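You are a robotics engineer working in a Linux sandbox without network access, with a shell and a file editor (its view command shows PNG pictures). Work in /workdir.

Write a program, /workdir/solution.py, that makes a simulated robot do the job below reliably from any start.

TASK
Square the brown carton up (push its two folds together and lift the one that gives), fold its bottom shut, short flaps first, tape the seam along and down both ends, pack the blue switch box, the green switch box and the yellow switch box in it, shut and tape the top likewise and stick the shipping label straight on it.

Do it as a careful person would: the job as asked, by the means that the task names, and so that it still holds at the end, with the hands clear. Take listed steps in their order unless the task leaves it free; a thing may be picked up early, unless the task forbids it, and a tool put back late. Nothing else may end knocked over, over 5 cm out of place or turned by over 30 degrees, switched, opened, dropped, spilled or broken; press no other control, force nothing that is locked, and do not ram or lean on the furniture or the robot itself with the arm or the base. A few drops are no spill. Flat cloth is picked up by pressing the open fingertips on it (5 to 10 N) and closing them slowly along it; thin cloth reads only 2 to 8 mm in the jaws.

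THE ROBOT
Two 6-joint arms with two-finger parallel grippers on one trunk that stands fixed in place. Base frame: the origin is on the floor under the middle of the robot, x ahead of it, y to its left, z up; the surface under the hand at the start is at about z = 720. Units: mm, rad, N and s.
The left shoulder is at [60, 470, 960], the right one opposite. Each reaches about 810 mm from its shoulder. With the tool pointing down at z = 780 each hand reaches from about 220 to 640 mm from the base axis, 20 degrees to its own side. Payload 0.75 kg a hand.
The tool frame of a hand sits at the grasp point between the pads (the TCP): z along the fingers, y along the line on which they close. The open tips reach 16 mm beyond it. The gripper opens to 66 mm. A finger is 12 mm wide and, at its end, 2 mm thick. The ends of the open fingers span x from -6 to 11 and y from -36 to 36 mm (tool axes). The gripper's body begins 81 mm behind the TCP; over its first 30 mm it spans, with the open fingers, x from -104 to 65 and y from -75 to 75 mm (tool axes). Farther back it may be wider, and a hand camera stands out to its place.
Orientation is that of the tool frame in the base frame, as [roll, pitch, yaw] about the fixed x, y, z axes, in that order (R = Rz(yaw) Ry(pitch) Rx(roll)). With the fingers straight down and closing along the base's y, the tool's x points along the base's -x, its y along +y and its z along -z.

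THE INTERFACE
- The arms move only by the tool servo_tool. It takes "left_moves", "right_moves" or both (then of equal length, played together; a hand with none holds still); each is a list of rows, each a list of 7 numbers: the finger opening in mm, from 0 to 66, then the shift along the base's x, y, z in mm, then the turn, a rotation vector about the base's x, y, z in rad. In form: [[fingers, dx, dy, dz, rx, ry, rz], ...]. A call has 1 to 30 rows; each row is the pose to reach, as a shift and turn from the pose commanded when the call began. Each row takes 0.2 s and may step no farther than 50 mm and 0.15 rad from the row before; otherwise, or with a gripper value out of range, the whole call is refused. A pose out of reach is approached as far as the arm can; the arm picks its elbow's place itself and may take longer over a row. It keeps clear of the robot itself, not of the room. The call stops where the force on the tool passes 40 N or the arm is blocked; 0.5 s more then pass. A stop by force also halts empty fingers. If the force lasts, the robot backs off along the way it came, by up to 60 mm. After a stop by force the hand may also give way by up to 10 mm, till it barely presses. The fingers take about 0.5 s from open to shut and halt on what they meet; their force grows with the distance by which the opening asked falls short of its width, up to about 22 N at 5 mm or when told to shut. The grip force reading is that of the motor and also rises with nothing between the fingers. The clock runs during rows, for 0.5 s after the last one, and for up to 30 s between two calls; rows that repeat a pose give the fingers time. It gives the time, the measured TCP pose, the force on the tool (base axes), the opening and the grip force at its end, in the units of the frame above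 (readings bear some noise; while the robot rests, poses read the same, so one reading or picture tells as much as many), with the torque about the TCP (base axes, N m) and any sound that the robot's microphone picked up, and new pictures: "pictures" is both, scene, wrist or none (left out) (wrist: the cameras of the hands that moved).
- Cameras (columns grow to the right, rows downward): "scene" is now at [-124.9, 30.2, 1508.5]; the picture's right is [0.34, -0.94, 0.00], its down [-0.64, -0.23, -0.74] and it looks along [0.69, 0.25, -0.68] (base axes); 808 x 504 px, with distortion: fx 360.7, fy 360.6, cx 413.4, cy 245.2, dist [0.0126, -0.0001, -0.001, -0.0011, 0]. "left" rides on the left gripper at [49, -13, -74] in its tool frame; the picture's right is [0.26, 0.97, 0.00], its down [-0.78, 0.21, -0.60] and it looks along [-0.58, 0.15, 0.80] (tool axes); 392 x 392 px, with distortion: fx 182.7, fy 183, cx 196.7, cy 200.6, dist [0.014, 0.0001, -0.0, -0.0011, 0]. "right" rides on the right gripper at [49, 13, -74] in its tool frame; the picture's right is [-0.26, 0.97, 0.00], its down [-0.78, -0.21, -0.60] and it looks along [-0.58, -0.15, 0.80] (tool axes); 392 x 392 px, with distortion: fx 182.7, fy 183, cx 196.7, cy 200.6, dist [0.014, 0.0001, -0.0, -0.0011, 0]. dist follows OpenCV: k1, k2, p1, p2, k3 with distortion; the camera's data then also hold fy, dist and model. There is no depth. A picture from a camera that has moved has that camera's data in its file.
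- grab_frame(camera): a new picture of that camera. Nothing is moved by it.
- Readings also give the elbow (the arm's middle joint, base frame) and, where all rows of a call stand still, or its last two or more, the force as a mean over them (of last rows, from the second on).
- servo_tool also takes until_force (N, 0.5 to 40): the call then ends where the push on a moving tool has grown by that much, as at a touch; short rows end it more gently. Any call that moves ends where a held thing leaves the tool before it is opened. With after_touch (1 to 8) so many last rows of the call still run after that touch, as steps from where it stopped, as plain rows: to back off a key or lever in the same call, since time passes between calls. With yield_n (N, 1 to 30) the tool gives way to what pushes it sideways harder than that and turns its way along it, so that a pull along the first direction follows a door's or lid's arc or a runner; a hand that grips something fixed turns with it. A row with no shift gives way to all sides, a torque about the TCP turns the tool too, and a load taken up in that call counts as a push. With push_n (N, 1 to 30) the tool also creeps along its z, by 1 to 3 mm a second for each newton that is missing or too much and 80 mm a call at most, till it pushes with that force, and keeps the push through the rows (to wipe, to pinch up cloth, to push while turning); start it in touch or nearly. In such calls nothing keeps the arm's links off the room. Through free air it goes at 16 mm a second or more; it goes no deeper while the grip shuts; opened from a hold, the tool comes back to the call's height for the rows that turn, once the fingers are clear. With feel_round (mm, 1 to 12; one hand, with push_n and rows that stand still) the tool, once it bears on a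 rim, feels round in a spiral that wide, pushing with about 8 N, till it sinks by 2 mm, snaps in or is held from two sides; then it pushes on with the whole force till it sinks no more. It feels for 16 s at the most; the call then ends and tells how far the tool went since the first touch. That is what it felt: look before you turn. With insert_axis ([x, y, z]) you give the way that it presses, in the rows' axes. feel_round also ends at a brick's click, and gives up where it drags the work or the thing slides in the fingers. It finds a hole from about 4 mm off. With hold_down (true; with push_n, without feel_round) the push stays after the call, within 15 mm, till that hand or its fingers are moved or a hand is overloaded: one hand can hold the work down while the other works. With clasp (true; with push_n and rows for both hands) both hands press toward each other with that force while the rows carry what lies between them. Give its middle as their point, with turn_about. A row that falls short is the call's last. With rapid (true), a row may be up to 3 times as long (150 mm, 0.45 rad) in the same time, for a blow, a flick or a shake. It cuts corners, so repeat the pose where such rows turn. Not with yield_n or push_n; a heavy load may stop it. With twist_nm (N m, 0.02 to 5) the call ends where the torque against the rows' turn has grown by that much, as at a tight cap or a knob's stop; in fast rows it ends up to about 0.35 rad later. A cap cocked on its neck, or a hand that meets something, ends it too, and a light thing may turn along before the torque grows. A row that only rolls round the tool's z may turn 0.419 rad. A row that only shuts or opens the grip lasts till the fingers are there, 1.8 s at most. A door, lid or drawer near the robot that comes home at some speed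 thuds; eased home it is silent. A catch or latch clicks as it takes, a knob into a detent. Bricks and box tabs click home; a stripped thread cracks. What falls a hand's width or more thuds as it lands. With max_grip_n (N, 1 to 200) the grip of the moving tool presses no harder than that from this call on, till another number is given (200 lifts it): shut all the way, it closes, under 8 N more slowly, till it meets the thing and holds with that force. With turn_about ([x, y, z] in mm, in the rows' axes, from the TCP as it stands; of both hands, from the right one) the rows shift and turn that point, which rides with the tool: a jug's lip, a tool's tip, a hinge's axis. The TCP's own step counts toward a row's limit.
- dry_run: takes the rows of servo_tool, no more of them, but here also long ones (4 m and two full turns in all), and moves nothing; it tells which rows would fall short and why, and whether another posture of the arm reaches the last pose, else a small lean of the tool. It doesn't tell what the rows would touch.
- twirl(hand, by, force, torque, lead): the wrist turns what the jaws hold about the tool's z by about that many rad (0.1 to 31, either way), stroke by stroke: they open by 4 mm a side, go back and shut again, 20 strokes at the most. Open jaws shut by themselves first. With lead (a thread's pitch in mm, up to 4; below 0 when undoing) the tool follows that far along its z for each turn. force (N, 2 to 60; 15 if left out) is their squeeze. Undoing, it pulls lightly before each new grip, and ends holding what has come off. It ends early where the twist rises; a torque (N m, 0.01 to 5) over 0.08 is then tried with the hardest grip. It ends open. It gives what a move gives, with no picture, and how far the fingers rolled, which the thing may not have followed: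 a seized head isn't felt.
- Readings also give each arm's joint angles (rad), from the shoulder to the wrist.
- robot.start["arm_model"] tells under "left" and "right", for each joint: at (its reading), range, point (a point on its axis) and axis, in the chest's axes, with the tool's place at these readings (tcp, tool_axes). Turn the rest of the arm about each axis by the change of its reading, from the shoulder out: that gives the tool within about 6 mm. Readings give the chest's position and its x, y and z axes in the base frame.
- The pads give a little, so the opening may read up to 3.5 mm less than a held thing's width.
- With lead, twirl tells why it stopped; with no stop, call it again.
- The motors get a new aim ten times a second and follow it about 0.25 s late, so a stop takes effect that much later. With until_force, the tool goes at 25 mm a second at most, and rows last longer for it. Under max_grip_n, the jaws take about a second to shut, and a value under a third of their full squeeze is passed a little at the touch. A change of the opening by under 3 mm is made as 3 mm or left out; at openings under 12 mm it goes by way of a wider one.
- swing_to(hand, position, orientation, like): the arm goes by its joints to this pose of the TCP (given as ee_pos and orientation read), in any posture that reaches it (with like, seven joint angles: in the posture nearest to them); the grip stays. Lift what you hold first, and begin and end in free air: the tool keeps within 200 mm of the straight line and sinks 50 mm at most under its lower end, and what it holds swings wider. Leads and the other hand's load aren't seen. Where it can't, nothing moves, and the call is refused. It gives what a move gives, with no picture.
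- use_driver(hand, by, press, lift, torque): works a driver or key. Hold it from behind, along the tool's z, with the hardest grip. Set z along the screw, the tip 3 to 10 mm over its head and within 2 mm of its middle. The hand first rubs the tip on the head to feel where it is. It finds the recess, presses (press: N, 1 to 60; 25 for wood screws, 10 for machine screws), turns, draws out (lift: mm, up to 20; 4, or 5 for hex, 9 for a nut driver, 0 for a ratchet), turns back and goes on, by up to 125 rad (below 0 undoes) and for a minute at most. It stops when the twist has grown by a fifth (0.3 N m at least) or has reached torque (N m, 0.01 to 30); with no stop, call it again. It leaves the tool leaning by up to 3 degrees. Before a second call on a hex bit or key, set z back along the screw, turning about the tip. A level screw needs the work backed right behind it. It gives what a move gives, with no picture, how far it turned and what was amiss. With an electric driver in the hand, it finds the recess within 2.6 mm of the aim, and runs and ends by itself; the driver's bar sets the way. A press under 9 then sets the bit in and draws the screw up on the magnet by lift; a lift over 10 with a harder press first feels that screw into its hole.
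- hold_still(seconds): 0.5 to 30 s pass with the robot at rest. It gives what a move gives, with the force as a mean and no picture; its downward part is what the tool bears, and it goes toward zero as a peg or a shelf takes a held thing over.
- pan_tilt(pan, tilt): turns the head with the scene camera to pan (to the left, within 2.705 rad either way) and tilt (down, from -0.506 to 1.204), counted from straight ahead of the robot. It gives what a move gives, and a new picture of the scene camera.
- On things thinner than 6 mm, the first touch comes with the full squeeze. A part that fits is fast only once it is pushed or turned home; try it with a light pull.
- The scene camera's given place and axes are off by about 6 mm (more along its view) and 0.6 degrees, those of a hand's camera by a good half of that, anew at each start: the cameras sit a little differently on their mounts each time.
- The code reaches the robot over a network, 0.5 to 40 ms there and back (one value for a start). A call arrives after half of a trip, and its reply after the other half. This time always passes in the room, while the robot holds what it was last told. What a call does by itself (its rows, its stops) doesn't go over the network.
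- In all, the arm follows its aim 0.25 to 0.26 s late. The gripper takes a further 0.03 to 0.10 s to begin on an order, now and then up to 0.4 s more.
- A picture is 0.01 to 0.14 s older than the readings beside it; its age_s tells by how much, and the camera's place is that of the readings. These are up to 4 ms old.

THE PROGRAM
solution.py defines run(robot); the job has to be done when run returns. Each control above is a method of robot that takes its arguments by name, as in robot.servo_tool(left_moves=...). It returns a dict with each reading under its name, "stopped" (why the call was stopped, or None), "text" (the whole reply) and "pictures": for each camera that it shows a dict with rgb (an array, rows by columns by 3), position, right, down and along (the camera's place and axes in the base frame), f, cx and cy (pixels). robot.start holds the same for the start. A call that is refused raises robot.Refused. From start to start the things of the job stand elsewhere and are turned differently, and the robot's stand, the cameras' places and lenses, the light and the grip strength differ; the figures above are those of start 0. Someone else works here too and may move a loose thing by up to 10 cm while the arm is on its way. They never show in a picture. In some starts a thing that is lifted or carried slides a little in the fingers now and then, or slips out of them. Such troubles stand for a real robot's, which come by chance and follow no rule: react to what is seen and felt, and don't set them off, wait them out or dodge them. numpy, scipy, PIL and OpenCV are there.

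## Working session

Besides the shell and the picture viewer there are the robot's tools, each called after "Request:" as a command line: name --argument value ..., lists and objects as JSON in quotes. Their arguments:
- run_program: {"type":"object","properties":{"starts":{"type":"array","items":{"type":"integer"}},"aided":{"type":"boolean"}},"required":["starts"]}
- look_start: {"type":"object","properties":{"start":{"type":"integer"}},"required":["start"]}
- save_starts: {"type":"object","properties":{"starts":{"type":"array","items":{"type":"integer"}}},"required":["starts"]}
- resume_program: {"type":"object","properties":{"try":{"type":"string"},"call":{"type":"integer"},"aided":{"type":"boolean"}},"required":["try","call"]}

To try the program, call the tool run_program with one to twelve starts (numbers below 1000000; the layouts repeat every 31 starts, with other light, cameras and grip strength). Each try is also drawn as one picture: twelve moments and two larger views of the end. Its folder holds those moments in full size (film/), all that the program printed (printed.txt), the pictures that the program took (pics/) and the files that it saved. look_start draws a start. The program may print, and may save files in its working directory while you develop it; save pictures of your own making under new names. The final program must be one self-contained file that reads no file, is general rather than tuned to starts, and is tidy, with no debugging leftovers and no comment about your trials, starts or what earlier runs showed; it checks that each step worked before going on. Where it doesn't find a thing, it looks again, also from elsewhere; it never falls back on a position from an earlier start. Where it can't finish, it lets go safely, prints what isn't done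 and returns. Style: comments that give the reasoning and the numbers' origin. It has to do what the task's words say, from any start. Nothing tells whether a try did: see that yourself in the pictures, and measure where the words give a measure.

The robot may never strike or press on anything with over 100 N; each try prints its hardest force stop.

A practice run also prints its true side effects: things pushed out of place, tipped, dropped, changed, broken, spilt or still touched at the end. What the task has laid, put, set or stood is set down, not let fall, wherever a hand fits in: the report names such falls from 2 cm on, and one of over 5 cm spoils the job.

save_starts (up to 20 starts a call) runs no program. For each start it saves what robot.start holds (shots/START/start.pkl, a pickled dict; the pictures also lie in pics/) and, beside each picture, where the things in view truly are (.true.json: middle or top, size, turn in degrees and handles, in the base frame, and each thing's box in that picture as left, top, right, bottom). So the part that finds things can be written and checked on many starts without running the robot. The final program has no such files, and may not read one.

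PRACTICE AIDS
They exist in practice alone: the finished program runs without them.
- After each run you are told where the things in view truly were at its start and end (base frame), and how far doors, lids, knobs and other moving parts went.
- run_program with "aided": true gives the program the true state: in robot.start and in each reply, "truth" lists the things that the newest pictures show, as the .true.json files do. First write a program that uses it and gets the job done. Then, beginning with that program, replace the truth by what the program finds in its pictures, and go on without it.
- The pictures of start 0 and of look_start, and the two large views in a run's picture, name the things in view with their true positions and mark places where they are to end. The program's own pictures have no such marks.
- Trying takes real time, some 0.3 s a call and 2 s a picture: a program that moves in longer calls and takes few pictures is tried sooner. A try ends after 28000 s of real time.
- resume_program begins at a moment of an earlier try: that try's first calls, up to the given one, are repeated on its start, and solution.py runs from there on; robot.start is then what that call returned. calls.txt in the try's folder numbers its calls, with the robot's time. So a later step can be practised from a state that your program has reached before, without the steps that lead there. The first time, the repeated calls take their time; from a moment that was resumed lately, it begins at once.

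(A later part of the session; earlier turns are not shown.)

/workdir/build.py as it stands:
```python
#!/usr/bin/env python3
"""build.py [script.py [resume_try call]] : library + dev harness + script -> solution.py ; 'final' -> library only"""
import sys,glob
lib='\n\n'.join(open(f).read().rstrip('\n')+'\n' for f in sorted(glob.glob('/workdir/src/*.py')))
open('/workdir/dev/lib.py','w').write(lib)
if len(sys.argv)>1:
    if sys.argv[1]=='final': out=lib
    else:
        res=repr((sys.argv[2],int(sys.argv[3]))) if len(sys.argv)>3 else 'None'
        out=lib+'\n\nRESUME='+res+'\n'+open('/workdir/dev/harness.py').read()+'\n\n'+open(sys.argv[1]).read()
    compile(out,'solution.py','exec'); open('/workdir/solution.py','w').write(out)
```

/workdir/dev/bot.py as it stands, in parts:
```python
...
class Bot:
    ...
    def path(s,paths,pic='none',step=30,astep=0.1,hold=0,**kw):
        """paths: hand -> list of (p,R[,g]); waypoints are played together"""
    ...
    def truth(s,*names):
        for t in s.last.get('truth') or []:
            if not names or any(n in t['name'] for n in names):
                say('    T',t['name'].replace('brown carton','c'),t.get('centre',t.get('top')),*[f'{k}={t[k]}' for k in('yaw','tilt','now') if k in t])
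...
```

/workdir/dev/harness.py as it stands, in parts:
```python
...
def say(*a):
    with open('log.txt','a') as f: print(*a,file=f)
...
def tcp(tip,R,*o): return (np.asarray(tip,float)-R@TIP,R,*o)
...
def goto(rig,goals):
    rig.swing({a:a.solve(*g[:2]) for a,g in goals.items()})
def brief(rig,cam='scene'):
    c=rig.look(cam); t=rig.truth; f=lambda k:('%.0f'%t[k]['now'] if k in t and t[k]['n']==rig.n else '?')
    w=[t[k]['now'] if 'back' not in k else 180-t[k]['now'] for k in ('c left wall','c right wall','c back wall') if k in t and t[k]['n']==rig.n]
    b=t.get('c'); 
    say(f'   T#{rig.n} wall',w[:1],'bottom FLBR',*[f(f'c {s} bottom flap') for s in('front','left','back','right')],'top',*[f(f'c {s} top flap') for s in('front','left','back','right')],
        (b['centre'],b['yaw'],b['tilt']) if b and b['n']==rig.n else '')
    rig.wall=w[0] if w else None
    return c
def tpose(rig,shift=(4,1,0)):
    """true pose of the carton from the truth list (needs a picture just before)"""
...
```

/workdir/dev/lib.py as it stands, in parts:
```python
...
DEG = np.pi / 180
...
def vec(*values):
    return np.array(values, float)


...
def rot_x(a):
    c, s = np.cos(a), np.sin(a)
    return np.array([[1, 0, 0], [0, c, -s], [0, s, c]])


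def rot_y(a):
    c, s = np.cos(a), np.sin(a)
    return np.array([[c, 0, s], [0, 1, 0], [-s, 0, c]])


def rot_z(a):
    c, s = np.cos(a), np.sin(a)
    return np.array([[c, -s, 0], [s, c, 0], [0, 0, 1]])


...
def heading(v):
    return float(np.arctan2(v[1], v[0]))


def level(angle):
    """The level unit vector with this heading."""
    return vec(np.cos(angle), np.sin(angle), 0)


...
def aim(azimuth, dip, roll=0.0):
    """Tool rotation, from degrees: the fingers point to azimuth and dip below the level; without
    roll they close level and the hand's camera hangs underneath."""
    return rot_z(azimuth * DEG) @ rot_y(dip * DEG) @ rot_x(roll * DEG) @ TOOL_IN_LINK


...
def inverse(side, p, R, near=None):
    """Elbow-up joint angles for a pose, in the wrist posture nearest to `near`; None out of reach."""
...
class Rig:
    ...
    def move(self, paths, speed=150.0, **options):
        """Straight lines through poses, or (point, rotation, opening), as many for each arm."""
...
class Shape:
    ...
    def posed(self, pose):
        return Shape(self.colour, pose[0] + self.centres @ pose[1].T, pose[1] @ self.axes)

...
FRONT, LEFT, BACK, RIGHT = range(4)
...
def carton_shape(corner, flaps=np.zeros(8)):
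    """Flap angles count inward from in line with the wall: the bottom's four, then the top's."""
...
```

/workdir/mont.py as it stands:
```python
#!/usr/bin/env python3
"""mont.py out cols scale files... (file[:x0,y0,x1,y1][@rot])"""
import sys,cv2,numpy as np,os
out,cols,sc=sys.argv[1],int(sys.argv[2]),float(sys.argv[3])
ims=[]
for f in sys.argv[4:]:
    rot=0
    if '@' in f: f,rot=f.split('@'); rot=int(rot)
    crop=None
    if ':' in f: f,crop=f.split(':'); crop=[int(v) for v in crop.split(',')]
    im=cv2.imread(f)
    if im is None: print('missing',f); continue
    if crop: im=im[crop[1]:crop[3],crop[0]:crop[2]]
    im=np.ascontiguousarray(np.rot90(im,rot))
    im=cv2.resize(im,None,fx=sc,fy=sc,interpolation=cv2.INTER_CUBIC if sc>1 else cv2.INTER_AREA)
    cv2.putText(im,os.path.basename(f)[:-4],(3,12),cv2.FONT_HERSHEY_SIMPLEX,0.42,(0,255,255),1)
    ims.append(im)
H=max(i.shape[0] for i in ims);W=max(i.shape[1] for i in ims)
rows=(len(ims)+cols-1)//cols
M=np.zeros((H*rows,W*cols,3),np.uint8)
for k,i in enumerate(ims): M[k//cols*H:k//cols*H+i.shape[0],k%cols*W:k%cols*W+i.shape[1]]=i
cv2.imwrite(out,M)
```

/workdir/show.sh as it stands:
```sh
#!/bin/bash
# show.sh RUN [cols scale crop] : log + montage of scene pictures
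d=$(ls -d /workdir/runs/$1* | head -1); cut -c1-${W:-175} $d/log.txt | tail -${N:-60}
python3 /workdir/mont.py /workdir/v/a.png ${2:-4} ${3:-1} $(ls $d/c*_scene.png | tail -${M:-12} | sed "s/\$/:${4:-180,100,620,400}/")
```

View /workdir/v/a.png

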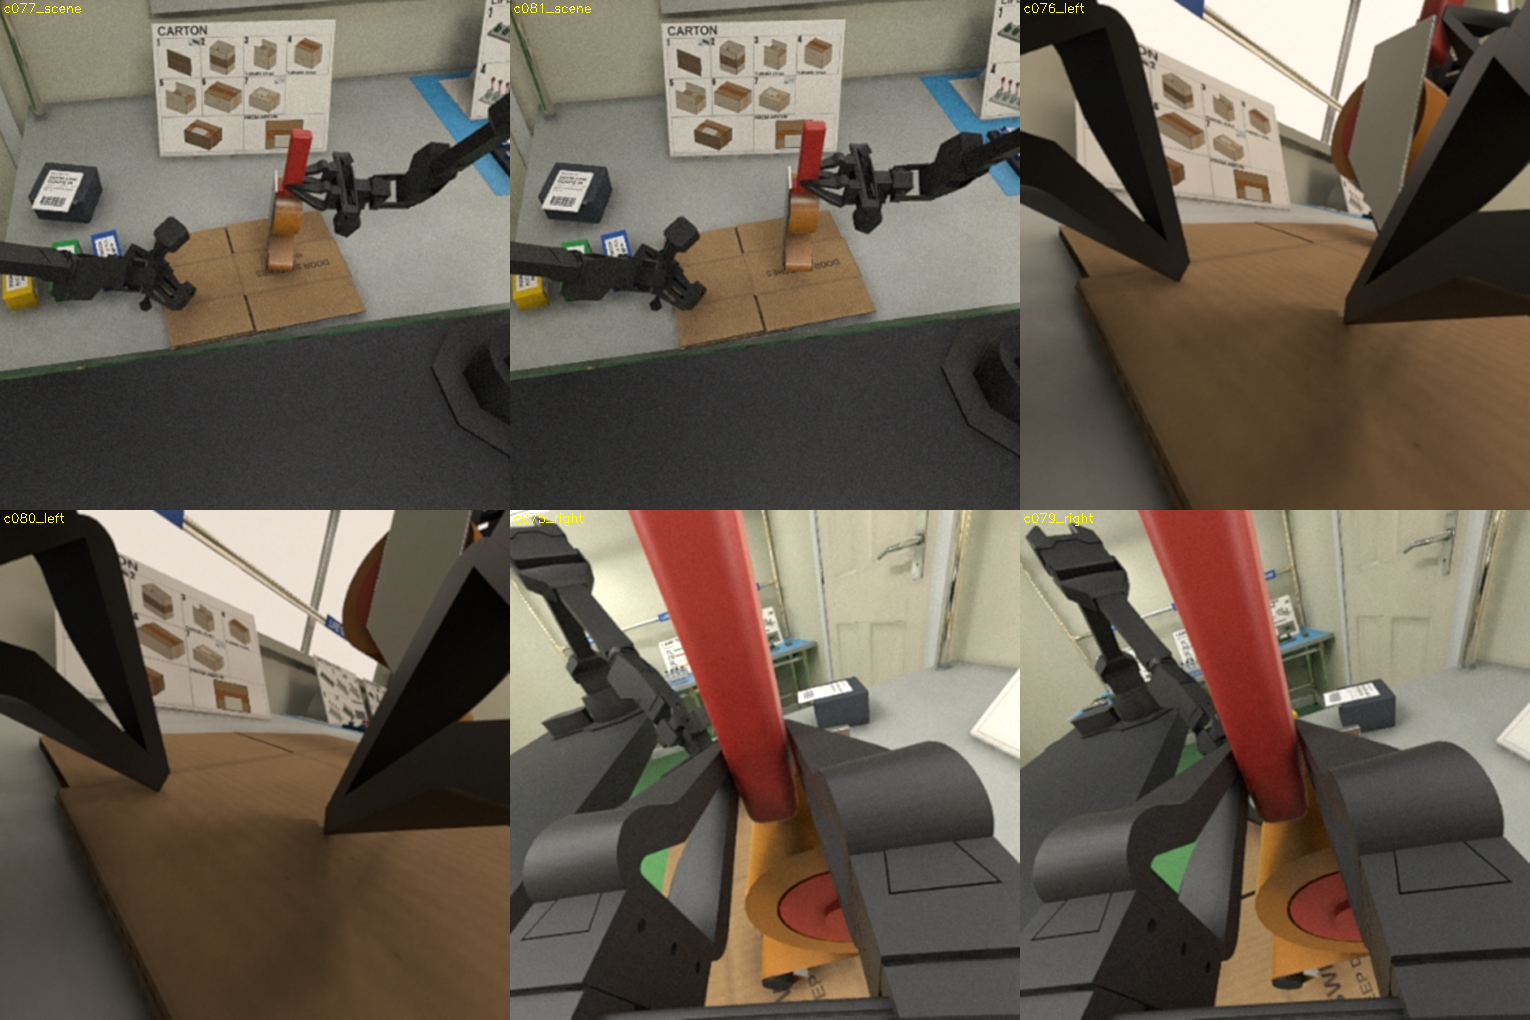

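```bash
cd /workdir; ls runs/017_start1/film runs/017_start1/c*png | tr '\n' ' '; tail -12 runs/017_start1/log.txt | cut -c1-170; python3 -c "
import cv2,glob
for f in sorted(glob.glob('runs/017_start1/film/*'))[:1]+['runs/017_start1/film.png']: print(f,cv2.imread(f).shape)"; python3 mont.py v/a.png 3 3.2 runs/021_start1/c076_scene.png:440,110,640,260 runs/021_start1/c091_scene.png:440,110,640,260 runs/021_start1/c076_scene.png:260,200,460,350 start0/pics/000_scene.png:290,140,490,290 start0/pics/000_scene.png:560,160,760,310 runs/022_start1/c077_scene.png:440,130,640,280
```

```text
runs/017_start1/c090_scene.png runs/017_start1/c094_scene.png runs/017_start1/c098_scene.png runs/017_start1/c100_scene.png runs/017_start1/c102_scene.png runs/017_start1/c104_scene.png runs/017_start1/c106_scene.png runs/017_start1/c108_scene.png runs/017_start1/c110_scene.png runs/017_start1/c112_scene.png  runs/017_start1/film: 00_81s.png 01_88s.png 02_99s.png 03_99s.png 04_103s.png 05_109s.png 06_110s.png 07_111s.png 08_114s.png 09_115s.png 10_118s.png 11_118s.png #105 t114.0 r tip[ 308.7 -292.5  833.9] e[ 0.4 -0.4  0.4] a[-0.2 -0.1  0. ] F[-1.1 -0.1  2.2] w0.0 
   T#106 wall [40.1] bottom FLBR 1 -0 2 -0 top ? -0 0 0 ([384.0, -215.0, 723.0], -84.0, 1)
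#107 t115.2 l tip[ 319.7 -169.   831.6] e[-1.3  0.8 -2.1] a[ 0.1 -0.3 -0.1] F[-0.3  2.8  2.5] w0.0 
#107 t115.2 r tip[ 326.1 -279.6  834.4] e[0.9 0.2 0.9] a[-0.2 -0.2  0.1] F[-1.3 -0.1  2.2] w0.0 
   T#108 wall [39.6] bottom FLBR 2 -0 2 -0 top ? -0 0 0 ([383.0, -214.0, 723.0], -84.0, 2)
#109 t116.3 l tip[ 341.7 -173.6  831.9] e[ 0.3  0.4 -1.7] a[ 0.4 -0.5 -0.3] F[-0.9  3.6  1.8] w0.0 
#109 t116.3 r tip[ 345.6 -274.5  831.3] e[ 0.3 -0.5 -2.2] a[-0.2 -0.  -0.1] F[-2.3 -0.3  2.5] w0.0 
   T#110 wall [37.7] bottom FLBR 1 -0 2 -0 top 1 -0 0 ? ([384.0, -211.0, 723.0], -83.0, 1)
#111 t118.1 l tip[ 289.7 -143.9  831.9] e[-0.5 -1.3 -1.8] a[-0.3  0.2  0.1] F[ 1.2 -3.3 -2.7] w0.0 
#111 t118.1 r tip[ 294.8 -309.7  833.2] e[-1.8 -0.4 -0.3] a[ 0.1 -0.   0.1] F[ 1.6 -0.1 -1.7] w0.0 
   T#112 wall [39.2] bottom FLBR 1 -0 2 -0 top ? -0 0 0 ([384.0, -211.0, 722.0], -82.0, 0)
real time 46 cpu 1
runs/017_start1/film/00_81s.png (400, 640, 3)
runs/017_start1/film.png (1000, 1280, 3)
```

View /workdir/v/a.png

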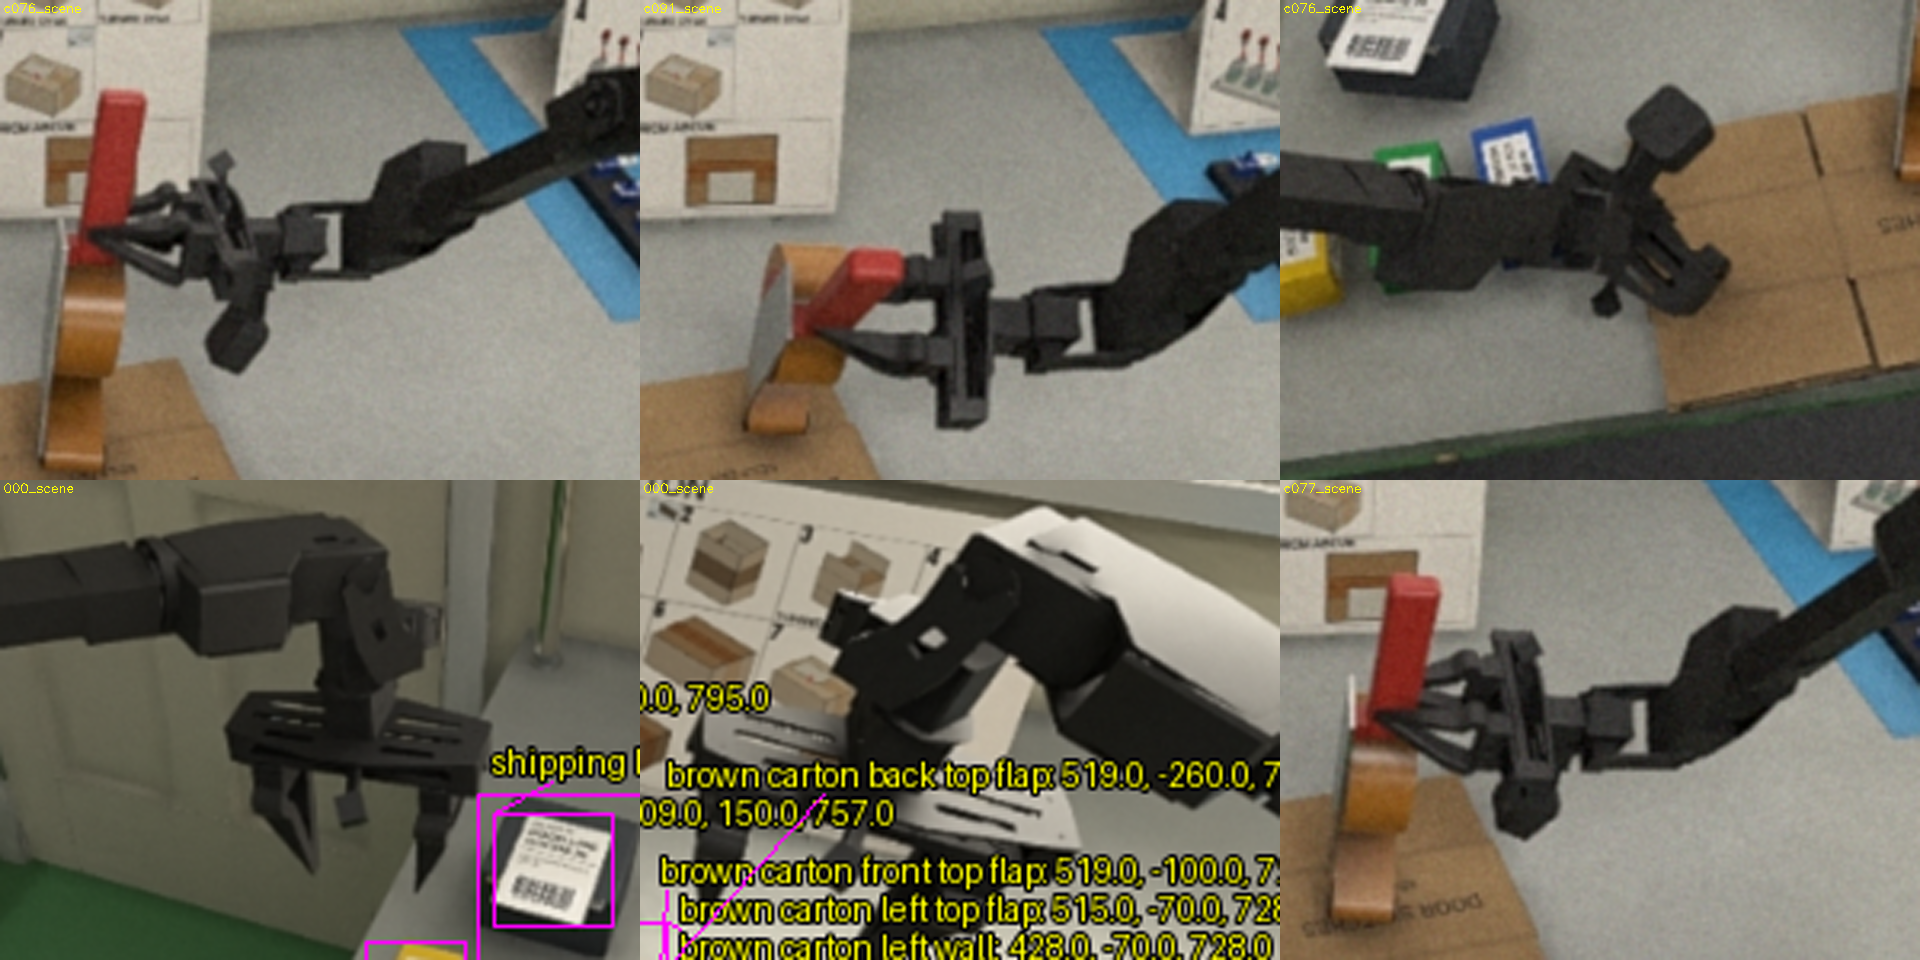

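View /workdir/runs/017_start1/film.png

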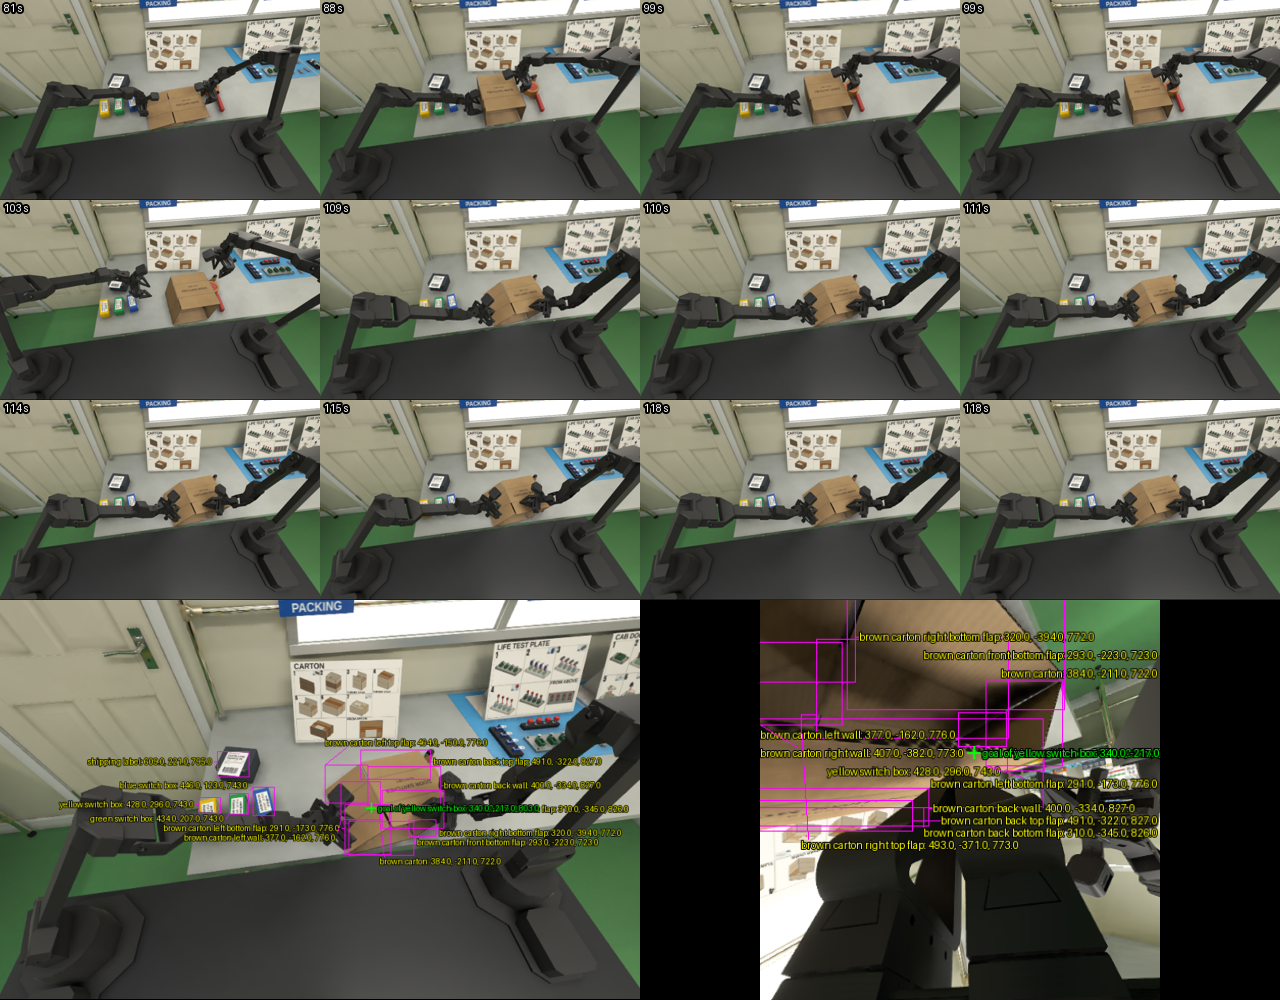

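```bash
cd /workdir; cat >> dev/harness.py <<'E'
def P_(rig,*hs): return {a:[h[a] for h in hs] for a in hs[0]}
def qs(goals): say('   q',*[f"{a.side[0]}{np.round(inverse(a.side,*g[:2],a.goal),2).tolist() if inverse(a.side,*g[:2],a.goal) is not None else None}" for a,g in goals.items()])
E
cat > dev/s5.py <<'E'
def main(rig):
    L,A=rig.arms
    brief(rig); (p0,Rc),w,fl=tpose(rig); say(p0,w/DEG,heading(Rc[:,0])/DEG)
    sh=carton_shape(w).posed((p0,Rc)); mid=(sh.centres[LEFT]+sh.centres[RIGHT])/2
    az=heading(Rc[:,0])
    def hands(mid,az,turn,dip,out):
        T=rot_z(az)@rot_x(-turn*DEG); o={}
        for arm,s in ((L,-1),(A,1)):
            R=T@aim(90+90*s,dip); o[arm]=tcp(mid+T@vec(s*(112+out),-10,0),R,44)
        return o
    h=hands(mid,az,0,35,35); qs(h)
    L.opening=A.opening=44
    goto(rig,{a:(v[0]+Z*100,v[1]) for a,v in h.items()}); rig.move(P_(rig,h))
    rig.move(P_(rig,hands(mid,az,0,35,2)),60); brief(rig)
    push=lambda az,f:{L:level(az)*f,A:-level(az)*f}
    rig.move(P_(rig,hands(mid,az,0,35,0)),60,push=push(az,7)); brief(rig)
    rig.move(P_(rig,hands(mid+50*Z,az,0,30,0)),60,push=push(az,7)); brief(rig)
    to=vec(400,-220,720+131); az2=-90*DEG
    rig.move(P_(rig,*[hands(mid+(to-mid)*vec(k,k,0)+90*Z,az+(az2-az)*k,90*k,30*(1-k),0) for k in (0.15,0.3,0.45,0.6)]),100,push=push(az,7)); brief(rig)
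    rig.move(P_(rig,*[hands(mid+(to-mid)*vec(k,k,0)+90*Z,az+(az2-az)*k,90*k,30*(1-k),0) for k in (0.75,0.9,1)]),100,push=push(az2,7)); brief(rig)
    rig.move(P_(rig,hands(to,az2,90,0,0)),50,push=push(az2,7)); brief(rig)
    rig.move(P_(rig,hands(to,az2,90,0,30)),50); brief(rig)
E
python3 build.py dev/s5.py 017_start1 94
```

```text
(no output)
```

Request:
resume_program --try "017_start1" --call 94 --aided true

```text
start 1: the program ran to its end; ended at 121 s after 17 calls; force stops 1, the hardest at 47 N; side effects: ship carton right is still touched; ship carton back is still touched; picture: runs/023_start1/film.png
truly, at the start (base frame, mm): blue switch box middle [446.0, 123.0, 743.0], turned 10.0 degrees; brown carton inside top [331.0, -77.0, 803.0], turned -87.0 degrees; green switch box middle [434.0, 207.0, 743.0], turned 2.0 degrees; yellow switch box middle [428.0, 296.0, 743.0], turned 9.0 degrees; shipping label middle [609.0, 221.0, 795.0], turned -105.0 degrees; brown carton left wall middle [373.0, -44.0, 728.0], turned to 2.0 degrees (shut 90.0, open 0.0); brown carton left bottom flap middle [286.0, -49.0, 728.0], turned to 0.0 degrees (shut 90.0, open 0.0); brown carton front bottom flap middle [284.0, -80.0, 722.0], turned to 0.0 degrees (shut 90.0, open 0.0); brown carton left top flap middle [461.0, -39.0, 728.0], turned to 0.0 degrees (shut 90.0, open 0.0); brown carton front top flap middle [466.0, -69.0, 722.0], turned to 0.0 degrees (shut 90.0, open 0.0); brown carton back wall middle [385.0, -234.0, 731.0], turned to 178.0 degrees (shut 90.0, open 0.0); brown carton back bottom flap middle [293.0, -239.0, 731.0], turned to 0.0 degrees (shut 90.0, open 0.0); brown carton back top flap middle [476.0, -229.0, 731.0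], turned to 0.0 degrees (shut 90.0, open 0.0); label feeder middle [634.0, 214.0, 757.0], turned -105.0 degrees
truly, at the end (base frame, mm): brown carton middle [378.0, -143.0, 722.0], turned -91.0 degrees; blue switch box middle [446.0, 123.0, 743.0], turned 10.0 degrees; brown carton inside top [333.0, -142.0, 803.0], turned -91.0 degrees; green switch box middle [434.0, 207.0, 743.0], turned 2.0 degrees; yellow switch box middle [428.0, 296.0, 743.0], turned 9.0 degrees; shipping label middle [609.0, 221.0, 795.0], turned -105.0 degrees; brown carton left wall middle [379.0, -86.0, 784.0], turned to 47.7 degrees (shut 90.0, open 0.0); brown carton right wall middle [374.0, -309.0, 782.0], turned to 47.7 degrees (shut 90.0, open 0.0); brown carton left top flap middle [467.0, -88.0, 784.0], turned to -0.0 degrees (shut 90.0, open 0.0); brown carton right top flap middle [461.0, -311.0, 781.0], turned to -0.0 degrees (shut 90.0, open 0.0); brown carton back wall middle [375.0, -251.0, 844.0], turned to 132.3 degrees (shut 90.0, open 0.0); brown carton left bottom flap middle [292.0, -84.0, 784.0], turned to -0.0 degrees (shut 90.0, open 0.0); brown carton back top flap middle [467.0, -253.0, 844.0], turned to 0.1 degrees (shut 90.0, open 0.0); red tape gun middle [449.0, -437.0, 749.0], turned -5.0 degrees; brown carton right bottom flap middle [287.0, -307.0, 781.0], turned to -0.0 degrees (shut 90.0, open 0.0); brown carton back bottom flap middle [284.0, -249.0, 844.0], turned to 0.1 degrees (shut 90.0, open 0.0)
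truly, parts that move: brown carton left wall turns from 90 (shut) to 0 (open) degrees: 2 at the start, 2 to 92.8 on the way, 47.7 at the end; brown carton left bottom flap turns from 90 (shut) to 0 (open) degrees: 0 at the start, 0 to 0 on the way, -0 at the end; brown carton front bottom flap turns from 90 (shut) to 0 (open) degrees: 0 at the start, 0 to 0.7 on the way, 0.6 at the end; brown carton left top flap turns from 90 (shut) to 0 (open) degrees: 0 at the start, 0 to 0 on the way, -0 at the end; brown carton front top flap turns from 90 (shut) to 0 (open) degrees: 0 at the start, 0 to 0.6 on the way, 0.6 at the end; brown carton back wall turns from 90 (shut) to 0 (open) degrees: 178 at the start, 87.2 to 178 on the way, 132.3 at the end; brown carton back bottom flap turns from 90 (shut) to 0 (open) degrees: 0 at the start, 0 to 0.1 on the way, 0.1 at the end; brown carton back top flap turns from 90 (shut) to 0 (open) degrees: 0 at the start, 0 to 0.1 on the way, 0.1 at the end
```

```bash
cd /workdir; ./show.sh 023 4 1.1
```

```text
   T#95 wall [77.1] bottom FLBR 1 -0 0 -0 top ? -0 0 -0 ([390.0, -223.0, 722.0], -88.0, 0)
[ 394.4 -221.9  723.4] 77.1 -87.81180633764917
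   q l[0.89, 0.84, 1.4, 1.49, 0.51, -1.89] r[-0.27, 0.53, 2.1, 1.01, 1.18, -2.61]
#96 t105.6 l tip[379.1 -90.8 902.2] e[-0.3  2.2  0.7] a[ 0.4 -0.3  0. ] F[-2.9  3.2  1.4] w44.0 
#96 t105.6 r tip[ 391.  -388.1  900.1] e[ 0.4 -1.2 -1.4] a[-0.2  0.1 -0.2] F[0.7 0.2 0.3] w44.0 
#97 t106.9 l tip[379.3 -92.  799.8] e[-0.   1.  -1.7] a[ 0.5 -0.1 -0.1] F[-2.6  2.4  1.7] w44.0 
#97 t106.9 r tip[ 390.8 -387.2  800.8] e[ 0.2 -0.3 -0.9] a[ 0.2  0.1 -0.1] F[-2.2  0.3  0.6] w44.0 
#98 t108.0 l tip[ 384.2 -123.5  801.4] e[ 3.5  2.5 -0.1] a[ 0.3 -0.1  0.3] F[-2.9  5.4  2. ] w44.0 
#98 t108.0 r tip[ 389.5 -357.4  800.6] e[ 0.1 -3.5 -1. ] a[-0.   0.  -0.3] F[ 2.5 -3.5 -3.2] w44.0 
   T#99 wall [75.1] bottom FLBR 1 -0 0 -0 top ? -0 0 -0 ([390.0, -221.0, 724.0], -88.0, 1)
#100 t108.8 l tip[ 372.  -133.5  804.9] e[-8.5 -5.5  3.3] a[ 0.  -0.1 -0.8] F[-3.2  4.7  1.5] w44.0 
#100 t108.8 r tip[ 384.3 -345.7  801.4] e[-4.7  6.2 -0.2] a[0.2 0.2 1. ] F[ 2.5 -1.5 -3.1] w44.0 
   T#101 wall [57.2] bottom FLBR 1 -0 0 -0 top ? -0 0 -0 ([390.0, -216.0, 744.0], -88.0, 12)
#102 t110.5 l tip[ 368.6 -137.8  857.6] e[-11.8  -9.6   5.9] a[-0.6 -0.2 -1.3] F[ 3.  -4.4 -2.3] w44.0 
#102 t110.5 r tip[ 384.7 -344.3  852.3] e[-4.2  7.6  0.7] a[0.1 0.5 1.1] F[ 0.7 -0.6 -1.9] w44.0 
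   T#103 wall [55.6] bottom FLBR 1 -0 0 -0 top ? -0 0 -0 ([390.0, -198.0, 747.0], -87.0, 13)
#104 t114.3 l tip[ 381.4 -125.1  911.1] e[-8.8 -9.1 11.2] a[-1.3 -0.9 -0.7] F[ 2.1 -1.6  4.8] w43.6 
#104 t114.3 r tip[ 394.3 -332.7  903.2] e[0.6 7.2 3.4] a[ 0.6 -0.9  0.6] F[ 2.2 -0.9  4.8] w43.7 
   T#105 wall [78.9] bottom FLBR 1 -0 0 -0 top ? -0 0 -0 ([386.0, -190.0, 722.0], -91.0, 0)
#106 t117.1 l tip[ 394.1 -114.4  913.1] e[-5.7 -6.4 11.2] a[-1.3 -0.7 -0.8] F[ 3.1 -0.9  1.7] w43.4 
#106 t117.1 r tip[ 400.  -327.2  905. ] e[0.2 4.8 3.3] a[ 0.4 -0.7  0.6] F[ 4.3 -3.3  1.2] w43.5 
   T#107 wall [80.6] bottom FLBR ? -0 0 -0 top 1 -0 0 -0 ([380.0, -189.0, 722.0], -92.0, 1)
#108 t118.6 l tip[ 395.3 -120.4  911.7] e[0. 0. 0.] a[0. 0. 0.] F[ 3.5 -3.5  1.7] w43.4 stopped in row 5 (right hand): the force on the tool passed its limit at 47 N (the read
#108 t118.6 r tip[ 402.9 -335.8  902.2] e[0. 0. 0.] a[0. 0. 0.] F[-0.7 -3.1  5.2] w42.8 stopped in row 5 (right hand): the force on the tool passed its limit at 47 N (the read
   T#109 wall [77.5] bottom FLBR ? -0 0 -0 top 1 -0 0 -0 ([379.0, -187.0, 722.0], -92.0, 0)
#110 t120.6 l tip[399.5 -78.8 871.8] e[-0.5 -0.7 10.8] a[-0.3 -0.7  0. ] F[ 0.8 -0.8  0.9] w44.0 
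#110 t120.6 r tip[ 400.8 -361.7  864.1] e[0.7 0.2 3.2] a[-0.2 -0.4 -0.4] F[-1.4 -1.2  4.7] w43.4 
   T#111 wall [47.7] bottom FLBR ? -0 0 -0 top ? -0 0 -0 ([378.0, -143.0, 722.0], -91.0, 0)
real time 31 cpu 1
```

View /workdir/v/a.png

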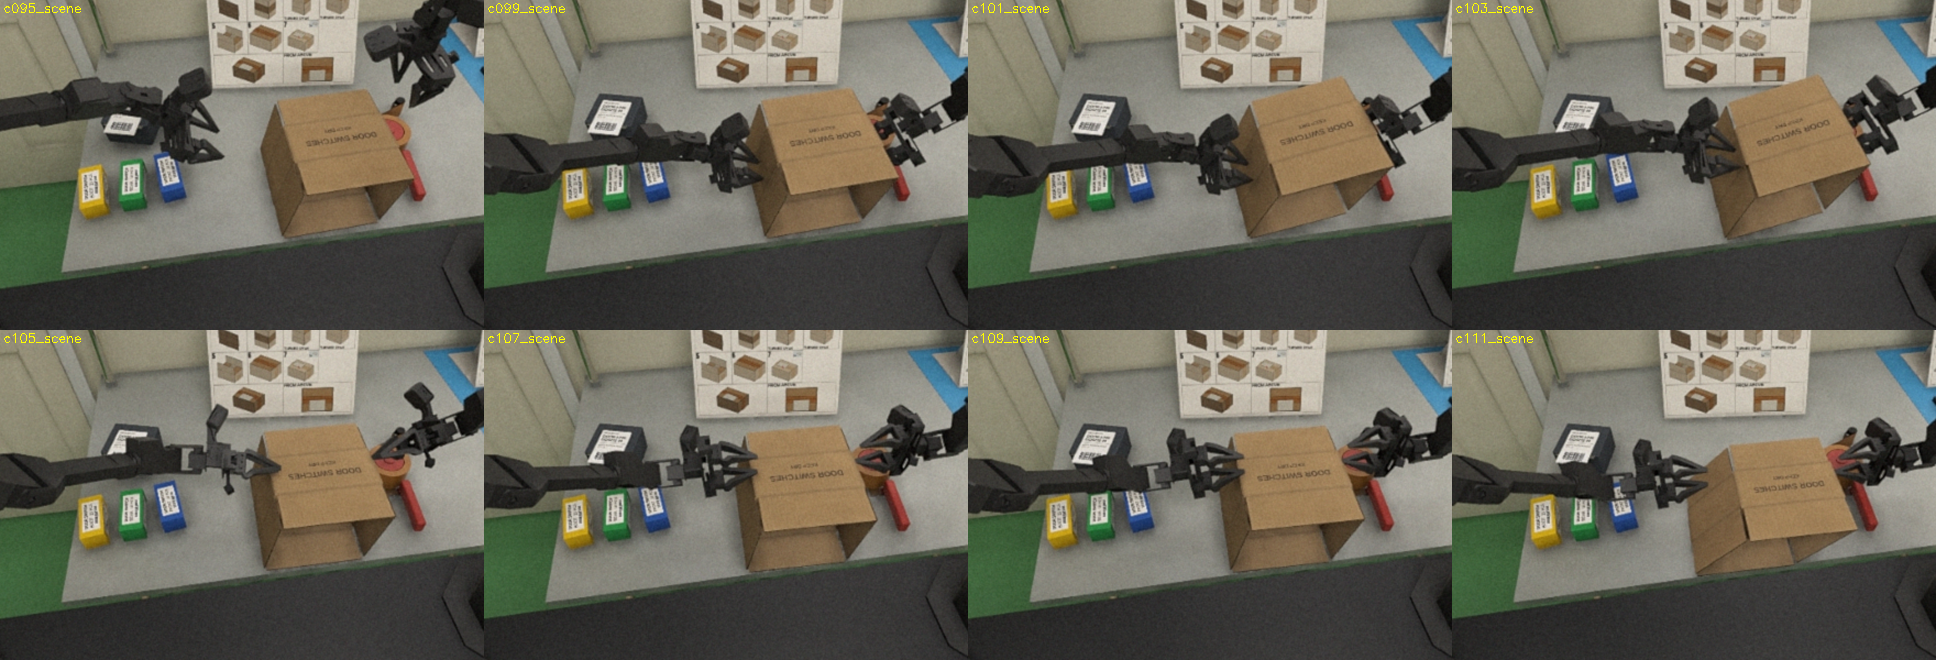

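```bash
cd /workdir; cat > dev/s5.py <<'E'
def main(rig):
    L,A=rig.arms
    brief(rig); (p0,Rc),w,fl=tpose(rig); say(p0,w/DEG,heading(Rc[:,0])/DEG)
    az=heading(Rc[:,0]); mid=p0+80*Z+Rc[:,0]*125/np.tan(w)*0.6
    def hands(mid,az,turn,dip,out):
        T=rot_z(az)@rot_x(-turn*DEG); o={}
        for arm,s in ((L,-1),(A,1)):
            R=T@aim(90+90*s,0,-90*s); R=R@rot_y(-dip*DEG); o[arm]=tcp(mid+T@vec(s*(112+out),0,38),R,50)
        return o
    h=hands(mid,az,0,0,45); qs(h); qs(hands(mid,az,90,25,0)); say(h[L][1].round(2).tolist(),hands(mid,az,90,25,0)[L][1].round(2).tolist())
    L.opening=A.opening=50
    goto(rig,{a:(v[0]+Z*100,v[1]) for a,v in h.items()}); rig.move(P_(rig,h))
    for o in (12,6,0): rig.move(P_(rig,hands(mid,az,0,0,o)),40); brief(rig)
    push=lambda az,f:{L:level(az)*f,A:-level(az)*f}
    rig.move(P_(rig,hands(mid,az,0,0,0)),60,push=push(az,7)); brief(rig)
    rig.move(P_(rig,hands(mid+50*Z,az,0,0,0)),60,push=push(az,7)); brief(rig)
    if rig.truth['c']['centre'][2]<750: return
    to=vec(400,-220,720+131); az2=-90*DEG
    rig.move(P_(rig,*[hands(mid+(to-mid)*vec(k,k,0)+90*Z,az+(az2-az)*k,90*k,15*k,0) for k in (0.15,0.3,0.45,0.6)]),100,push=push(az,7)); brief(rig)
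    rig.move(P_(rig,*[hands(mid+(to-mid)*vec(k,k,0)+90*Z,az+(az2-az)*k,90*k,15*k,0) for k in (0.75,0.9,1)]),100,push=push(az2,7)); brief(rig)
    rig.move(P_(rig,hands(to,az2,90,15,0)),50,push=push(az2,7)); brief(rig)
    rig.move(P_(rig,hands(to,az2,90,15,30)),50); brief(rig)
E
python3 build.py dev/s5.py 017_start1 94; python3 -c "
import sys; sys.path.insert(0,'dev')
from lib import *
for s in (-1,1):
  for turn,dip in ((0,0),(90,15)):
    T=rot_z(-90*DEG)@rot_x(-turn*DEG); R=T@aim(90+90*s,0,-90*s)@rot_y(-dip*DEG); print(s,turn,'x',R[:,0].round(2),'z',R[:,2].round(2), inverse('left' if s<0 else 'right',vec(400,-220-s*128,850),R).round(2))
"
```

```text
-1 0 x [ 1.  0. -0.] z [ 0. -1.  0.] [0.82 1.03 1.34 2.22 1.04 2.16]
-1 90 x [ 0.   -0.26 -0.97] z [ 0.   -0.97  0.26] [ 0.83  1.18  1.23  2.39  1.28 -2.65]
1 0 x [ 1. -0. -0.] z [0. 1. 0.] [-0.22  0.77  2.04  1.36  1.64  1.89]
1 90 x [-0.    0.26 -0.97] z [-0.    0.97  0.26] [-0.21  0.94  1.97  1.43  1.87 -2.9 ]
```

```bash
cd /workdir; sed -i 's/R=T@aim(90+90\*s,0,-90\*s); R=R@rot_y(-dip\*DEG)/R=T@aim(90+90*s,0,90*s); R=R@rot_y(-dip*DEG)/; s/90\*k,15\*k/90*k,28*k/g; s/90,15,/90,28,/g' dev/s5.py; python3 build.py dev/s5.py 017_start1 94; python3 -c "
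import sys; sys.path.insert(0,'dev')
from lib import *
for s in (-1,1):
  for turn,dip in ((0,0),(45,14),(90,28)):
    T=rot_z(-90*DEG)@rot_x(-turn*DEG); R=T@aim(90+90*s,0,90*s)@rot_y(-dip*DEG); print(s,turn,'x',R[:,0].round(2),'z',R[:,2].round(2), inverse('left' if s<0 else 'right',vec(400,-220-s*128,850),R).round(2))
"
```

```text
-1 0 x [-1. -0. -0.] z [ 0. -1.  0.] [ 0.82  1.03  1.34  2.22  1.04 -0.98]
-1 45 x [-0.69 -0.24  0.69] z [ 0.17 -0.97 -0.17] [ 0.88  0.9   1.48  2.37  0.77 -0.29]
-1 90 x [-0.   -0.47  0.88] z [ 0.   -0.88 -0.47] [0.85 0.86 1.31 1.54 0.62 1.22]
1 0 x [-1.  0. -0.] z [0. 1. 0.] [-0.22  0.77  2.04  1.36  1.64 -1.25]
1 45 x [-0.69  0.24  0.69] z [ 0.17  0.97 -0.17] [-0.23  0.62  2.21  1.46  1.42 -0.49]
1 90 x [-0.    0.47  0.88] z [ 0.    0.88 -0.47] [-0.16  0.47  2.13  1.18  1.23  0.57]
```

Request:
resume_program --try "017_start1" --call 94 --aided true

```text
start 1: the program ran to its end; ended at 124 s after 21 calls; force stops 0; side effects: none; picture: runs/024_start1/film.png
truly, at the start (base frame, mm): blue switch box middle [446.0, 123.0, 743.0], turned 10.0 degrees; brown carton inside top [331.0, -77.0, 803.0], turned -87.0 degrees; green switch box middle [434.0, 207.0, 743.0], turned 2.0 degrees; yellow switch box middle [428.0, 296.0, 743.0], turned 9.0 degrees; shipping label middle [609.0, 221.0, 795.0], turned -105.0 degrees; brown carton left wall middle [373.0, -44.0, 728.0], turned to 2.0 degrees (shut 90.0, open 0.0); brown carton left bottom flap middle [286.0, -49.0, 728.0], turned to 0.0 degrees (shut 90.0, open 0.0); brown carton front bottom flap middle [284.0, -80.0, 722.0], turned to 0.0 degrees (shut 90.0, open 0.0); brown carton left top flap middle [461.0, -39.0, 728.0], turned to 0.0 degrees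 (shut 90.0, open 0.0); brown carton front top flap middle [466.0, -69.0, 722.0], turned to 0.0 degrees (shut 90.0, open 0.0); brown carton back wall middle [385.0, -234.0, 731.0], turned to 178.0 degrees (shut 90.0, open 0.0); brown carton back bottom flap middle [293.0, -239.0, 731.0], turned to 0.0 degrees (shut 90.0, open 0.0); brown carton back top flap middle [476.0, -229.0, 731.0], turned to 0.0 degrees (shut 90.0, open 0.0); label feeder middle [634.0, 214.0, 757.0], turned -105.0 degrees
truly, at the end (base frame, mm): brown carton middle [335.0, -229.0, 851.0], turned -53.0 degrees; blue switch box middle [446.0, 123.0, 743.0], turned 10.0 degrees; brown carton inside top [400.0, -179.0, 896.0], turned -53.0 degrees; green switch box middle [434.0, 207.0, 743.0], turned 2.0 degrees; yellow switch box middle [428.0, 296.0, 743.0], turned 9.0 degrees; brown carton right wall middle [483.0, -310.0, 851.0], turned to 57.8 degrees (shut 90.0, open 0.0); brown carton left wall middle [350.0, -131.0, 851.0], turned to 57.8 degrees (shut 90.0, open 0.0); brown carton right bottom flap middle [483.0, -310.0, 939.0], turned to -0.0 degrees (shut 90.0, open 0.0); brown carton right top flap middle [483.0, -310.0, 764.0], turned to -0.0 degrees (shut 90.0, open 0.0); red tape gun middle [449.0, -437.0, 749.0], turned -5.0 degrees; brown carton left bottom flap middle [350.0, -131.0, 939.0], turned to -0.0 degrees (shut 90.0, open 0.0); brown carton left top flap middle [350.0, -131.0, 764.0], turned to -0.0 degrees (shut 90.0, open 0.0); brown carton back wall middle [497.0, -212.0, 851.0], turned to 122.2 degrees (shut 90.0, open 0.0); brown carton back bottom flap middle [497.0, -212.0, 943.0], turned to 0.0 degrees (shut 90.0, open 0.0); brown carton back top flap middle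 [497.0, -213.0, 760.0], turned to 1.1 degrees (shut 90.0, open 0.0); brown carton front bottom flap middle [335.0, -228.0, 943.0], turned to 0.6 degrees (shut 90.0, open 0.0)
truly, parts that move: brown carton left wall turns from 90 (shut) to 0 (open) degrees: 2 at the start, 2 to 90.8 on the way, 57.8 at the end; brown carton left bottom flap turns from 90 (shut) to 0 (open) degrees: 0 at the start, 0 to 0 on the way, -0 at the end; brown carton front bottom flap turns from 90 (shut) to 0 (open) degrees: 0 at the start, 0 to 0.7 on the way, 0.6 at the end; brown carton left top flap turns from 90 (shut) to 0 (open) degrees: 0 at the start, 0 to 0 on the way, -0 at the end; brown carton front top flap turns from 90 (shut) to 0 (open) degrees: 0 at the start, 0 to 0.6 on the way, 0.6 at the end; brown carton back wall turns from 90 (shut) to 0 (open) degrees: 178 at the start, 89.2 to 178 on the way, 122.2 at the end; brown carton back bottom flap turns from 90 (shut) to 0 (open) degrees: 0 at the start, 0 to 0 on the way, 0 at the end; brown carton back top flap turns from 90 (shut) to 0 (open) degrees: 0 at the start, 0 to 1.1 on the way, 1.1 at the end
```

```bash
cd /workdir; ./show.sh 024 5 0.9 200,70,620,400
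```

```text
   T#95 wall [77.1] bottom FLBR 1 -0 0 -0 top ? -0 0 -0 ([390.0, -223.0, 722.0], -88.0, 0)
[ 394.4 -221.9  723.4] 77.1 -87.81180633764917
   q l[0.81, 0.98, 1.5, 2.3, 1.09, -1.09] r[-0.38, 0.83, 1.91, 1.18, 1.73, -1.2]
   q l[0.84, 1.04, 1.12, 1.63, 0.62, 1.15] r[-0.19, 0.7, 1.9, 1.15, 1.31, 0.54]
[[-1.0, 0.0, 0.04], [-0.04, 0.0, -1.0], [-0.0, -1.0, 0.0]] [[0.02, -1.0, 0.03], [-0.42, -0.04, -0.91], [0.91, -0.0, -0.42]]
#96 t107.5 l tip[389.7 -81.6 940.5] e[ 0.7  0.6 -0.8] a[ 0.1  0.1 -0. ] F[-2.9  2.2  2. ] w50.0 
#96 t107.5 r tip[ 400.3 -396.6  942.1] e[-0.7 -0.7  0.7] a[-0.1 -0.   0. ] F[0.8 0.  0.3] w50.0 
#97 t108.8 l tip[390.1 -81.5 840.1] e[ 1.1  0.7 -1.2] a[ 0.2 -0.  -0.1] F[-2.7  1.8  2.1] w50.0 
#97 t108.8 r tip[ 400.3 -396.4  840.5] e[-0.8 -0.5 -0.9] a[-0.2  0.1 -0.1] F[-2.   0.6  0.9] w50.0 
#98 t110.4 l tip[ 390.1 -114.8  840.7] e[-0.2  0.4 -0.7] a[-0.   0.2 -0.1] F[-2.8  2.9  2. ] w50.0 
#98 t110.4 r tip[ 399.7 -363.8  841.1] e[-0.1 -0.9 -0.3] a[ 0.   0.2 -0.1] F[ 2.  -1.9 -3. ] w50.0 
   T#99 wall [79.6] bottom FLBR ? -0 0 -0 top 1 -0 0 -0 ([390.0, -223.0, 722.0], -88.0, 0)
#100 t111.1 l tip[ 390.6 -120.   841. ] e[ 0.   1.1 -0.4] a[-0.   0.2  0. ] F[-2.1  3.   2.3] w50.0 
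#100 t111.1 r tip[ 398.9 -358.1  841.8] e[-0.7 -1.2  0.4] a[ 0.   0.4 -0.1] F[ 2.1 -1.1 -2. ] w50.0 
   T#101 wall [81.9] bottom FLBR ? -0 0 -0 top 1 -0 0 -0 ([390.0, -223.0, 722.0], -88.0, 0)
#102 t111.9 l tip[ 394.6 -123.2  840.6] e[ 3.8  4.  -0.8] a[-0.1  0.3  0.4] F[-3.   7.3  4.1] w49.8 
#102 t111.9 r tip[ 401.7 -357.6  842.8] e[ 2.1 -6.7  1.4] a[ 0.1  0.1 -0.9] F[ 1.8 -3.7 -2.4] w50.1 
   T#103 wall [84.1] bottom FLBR ? -0 0 -0 top 1 -0 0 -0 ([393.0, -228.0, 722.0], -88.0, 0)
#104 t112.7 l tip[ 395.8 -123.6  840.4] e[ 4.9  3.5 -0.9] a[0.2 0.2 0.6] F[-3.8 12.5  3.5] w49.8 
#104 t112.7 r tip[ 400.9 -352.5  843.6] e[ 1.4 -1.6  2.1] a[ 0.2  0.  -0.6] F[ 3.3 -8.6  0.2] w50.3 
   T#105 wall [89.9] bottom FLBR ? -0 0 -0 top 1 -0 0 -0 ([394.0, -238.0, 722.0], -89.0, 0)
#106 t114.2 l tip[ 395.3 -124.8  888.6] e[ 4.5  2.4 -2.7] a[ 0.3 -0.   0.4] F[ 3.3  6.1 -4.3] w49.9 
#106 t114.2 r tip[ 400.6 -353.   891.2] e[ 1.2 -2.  -0.1] a[ 0.   0.  -0.4] F[  2.1 -10.5  -3.7] w50.0 
   T#107 wall [90.2] bottom FLBR ? -0 0 -0 top ? -0 0 -0 ([394.0, -239.0, 770.0], -88.0, 0)
#108 t118.0 l tip[ 428.9 -113.1  912.7] e[ 1.8  2.  -2.9] a[ 0.4 -0.3  0.2] F[ 0.3  7.3 -2.9] w50.1 
#108 t118.0 r tip[ 431.6 -344.8  914.5] e[ 1.  -5.7 -1.1] a[-0.3 -0.3 -0.6] F[ 0.3 -7.4 -2.6] w50.0 
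   T#109 wall [90.8] bottom FLBR ? -0 0 -0 top ? -0 0 -0 ([328.0, -229.0, 842.0], -90.0, 54)
#110 t120.8 l tip[ 421.2 -120.6  895.6] e[-16.5 -12.6   2.1] a[-0.4 -0.2 -1.4] F[-4.4  4.4  0.9] w50.0 
#110 t120.8 r tip[ 433.7 -321.2  894.2] e[-3.9 10.8  0.7] a[0.4 0.1 1.3] F[-3.   0.1  1.4] w50.0 
   T#111 wall [57.9] bottom FLBR 1 -0 0 -0 top ? -0 ? -0 ([334.0, -230.0, 851.0], -53.0, 90)
#112 t122.3 l tip[ 421.1 -119.8  852.5] e[-16.4 -11.8   1.5] a[ 0.   0.3 -1.6] F[-2.4  1.9  1.7] w50.0 
#112 t122.3 r tip[ 429.1 -320.2  850.8] e[-8.3 11.7 -0.3] a[0.5 0.8 2. ] F[-0.7 -0.8  1.6] w50.0 
   T#113 wall [57.8] bottom FLBR 1 -0 0 -0 top ? -0 ? -0 ([335.0, -229.0, 851.0], -53.0, 90)
#114 t123.5 l tip[436.6 -77.1 849.7] e[-1.4  0.9 -1.3] a[ 0.1 -0.  -0.1] F[ 3.5 -4.3 -2. ] w50.0 
#114 t123.5 r tip[ 437.7 -363.   849.1] e[-0.2 -1.  -1.9] a[-0.1  0.1  0.2] F[-1.5  0.7  0.2] w50.0 
   T#115 wall [57.8] bottom FLBR ? -0 0 -0 top ? -0 1 -0 ([335.0, -229.0, 851.0], -53.0, 90)
real time 45 cpu 1
```

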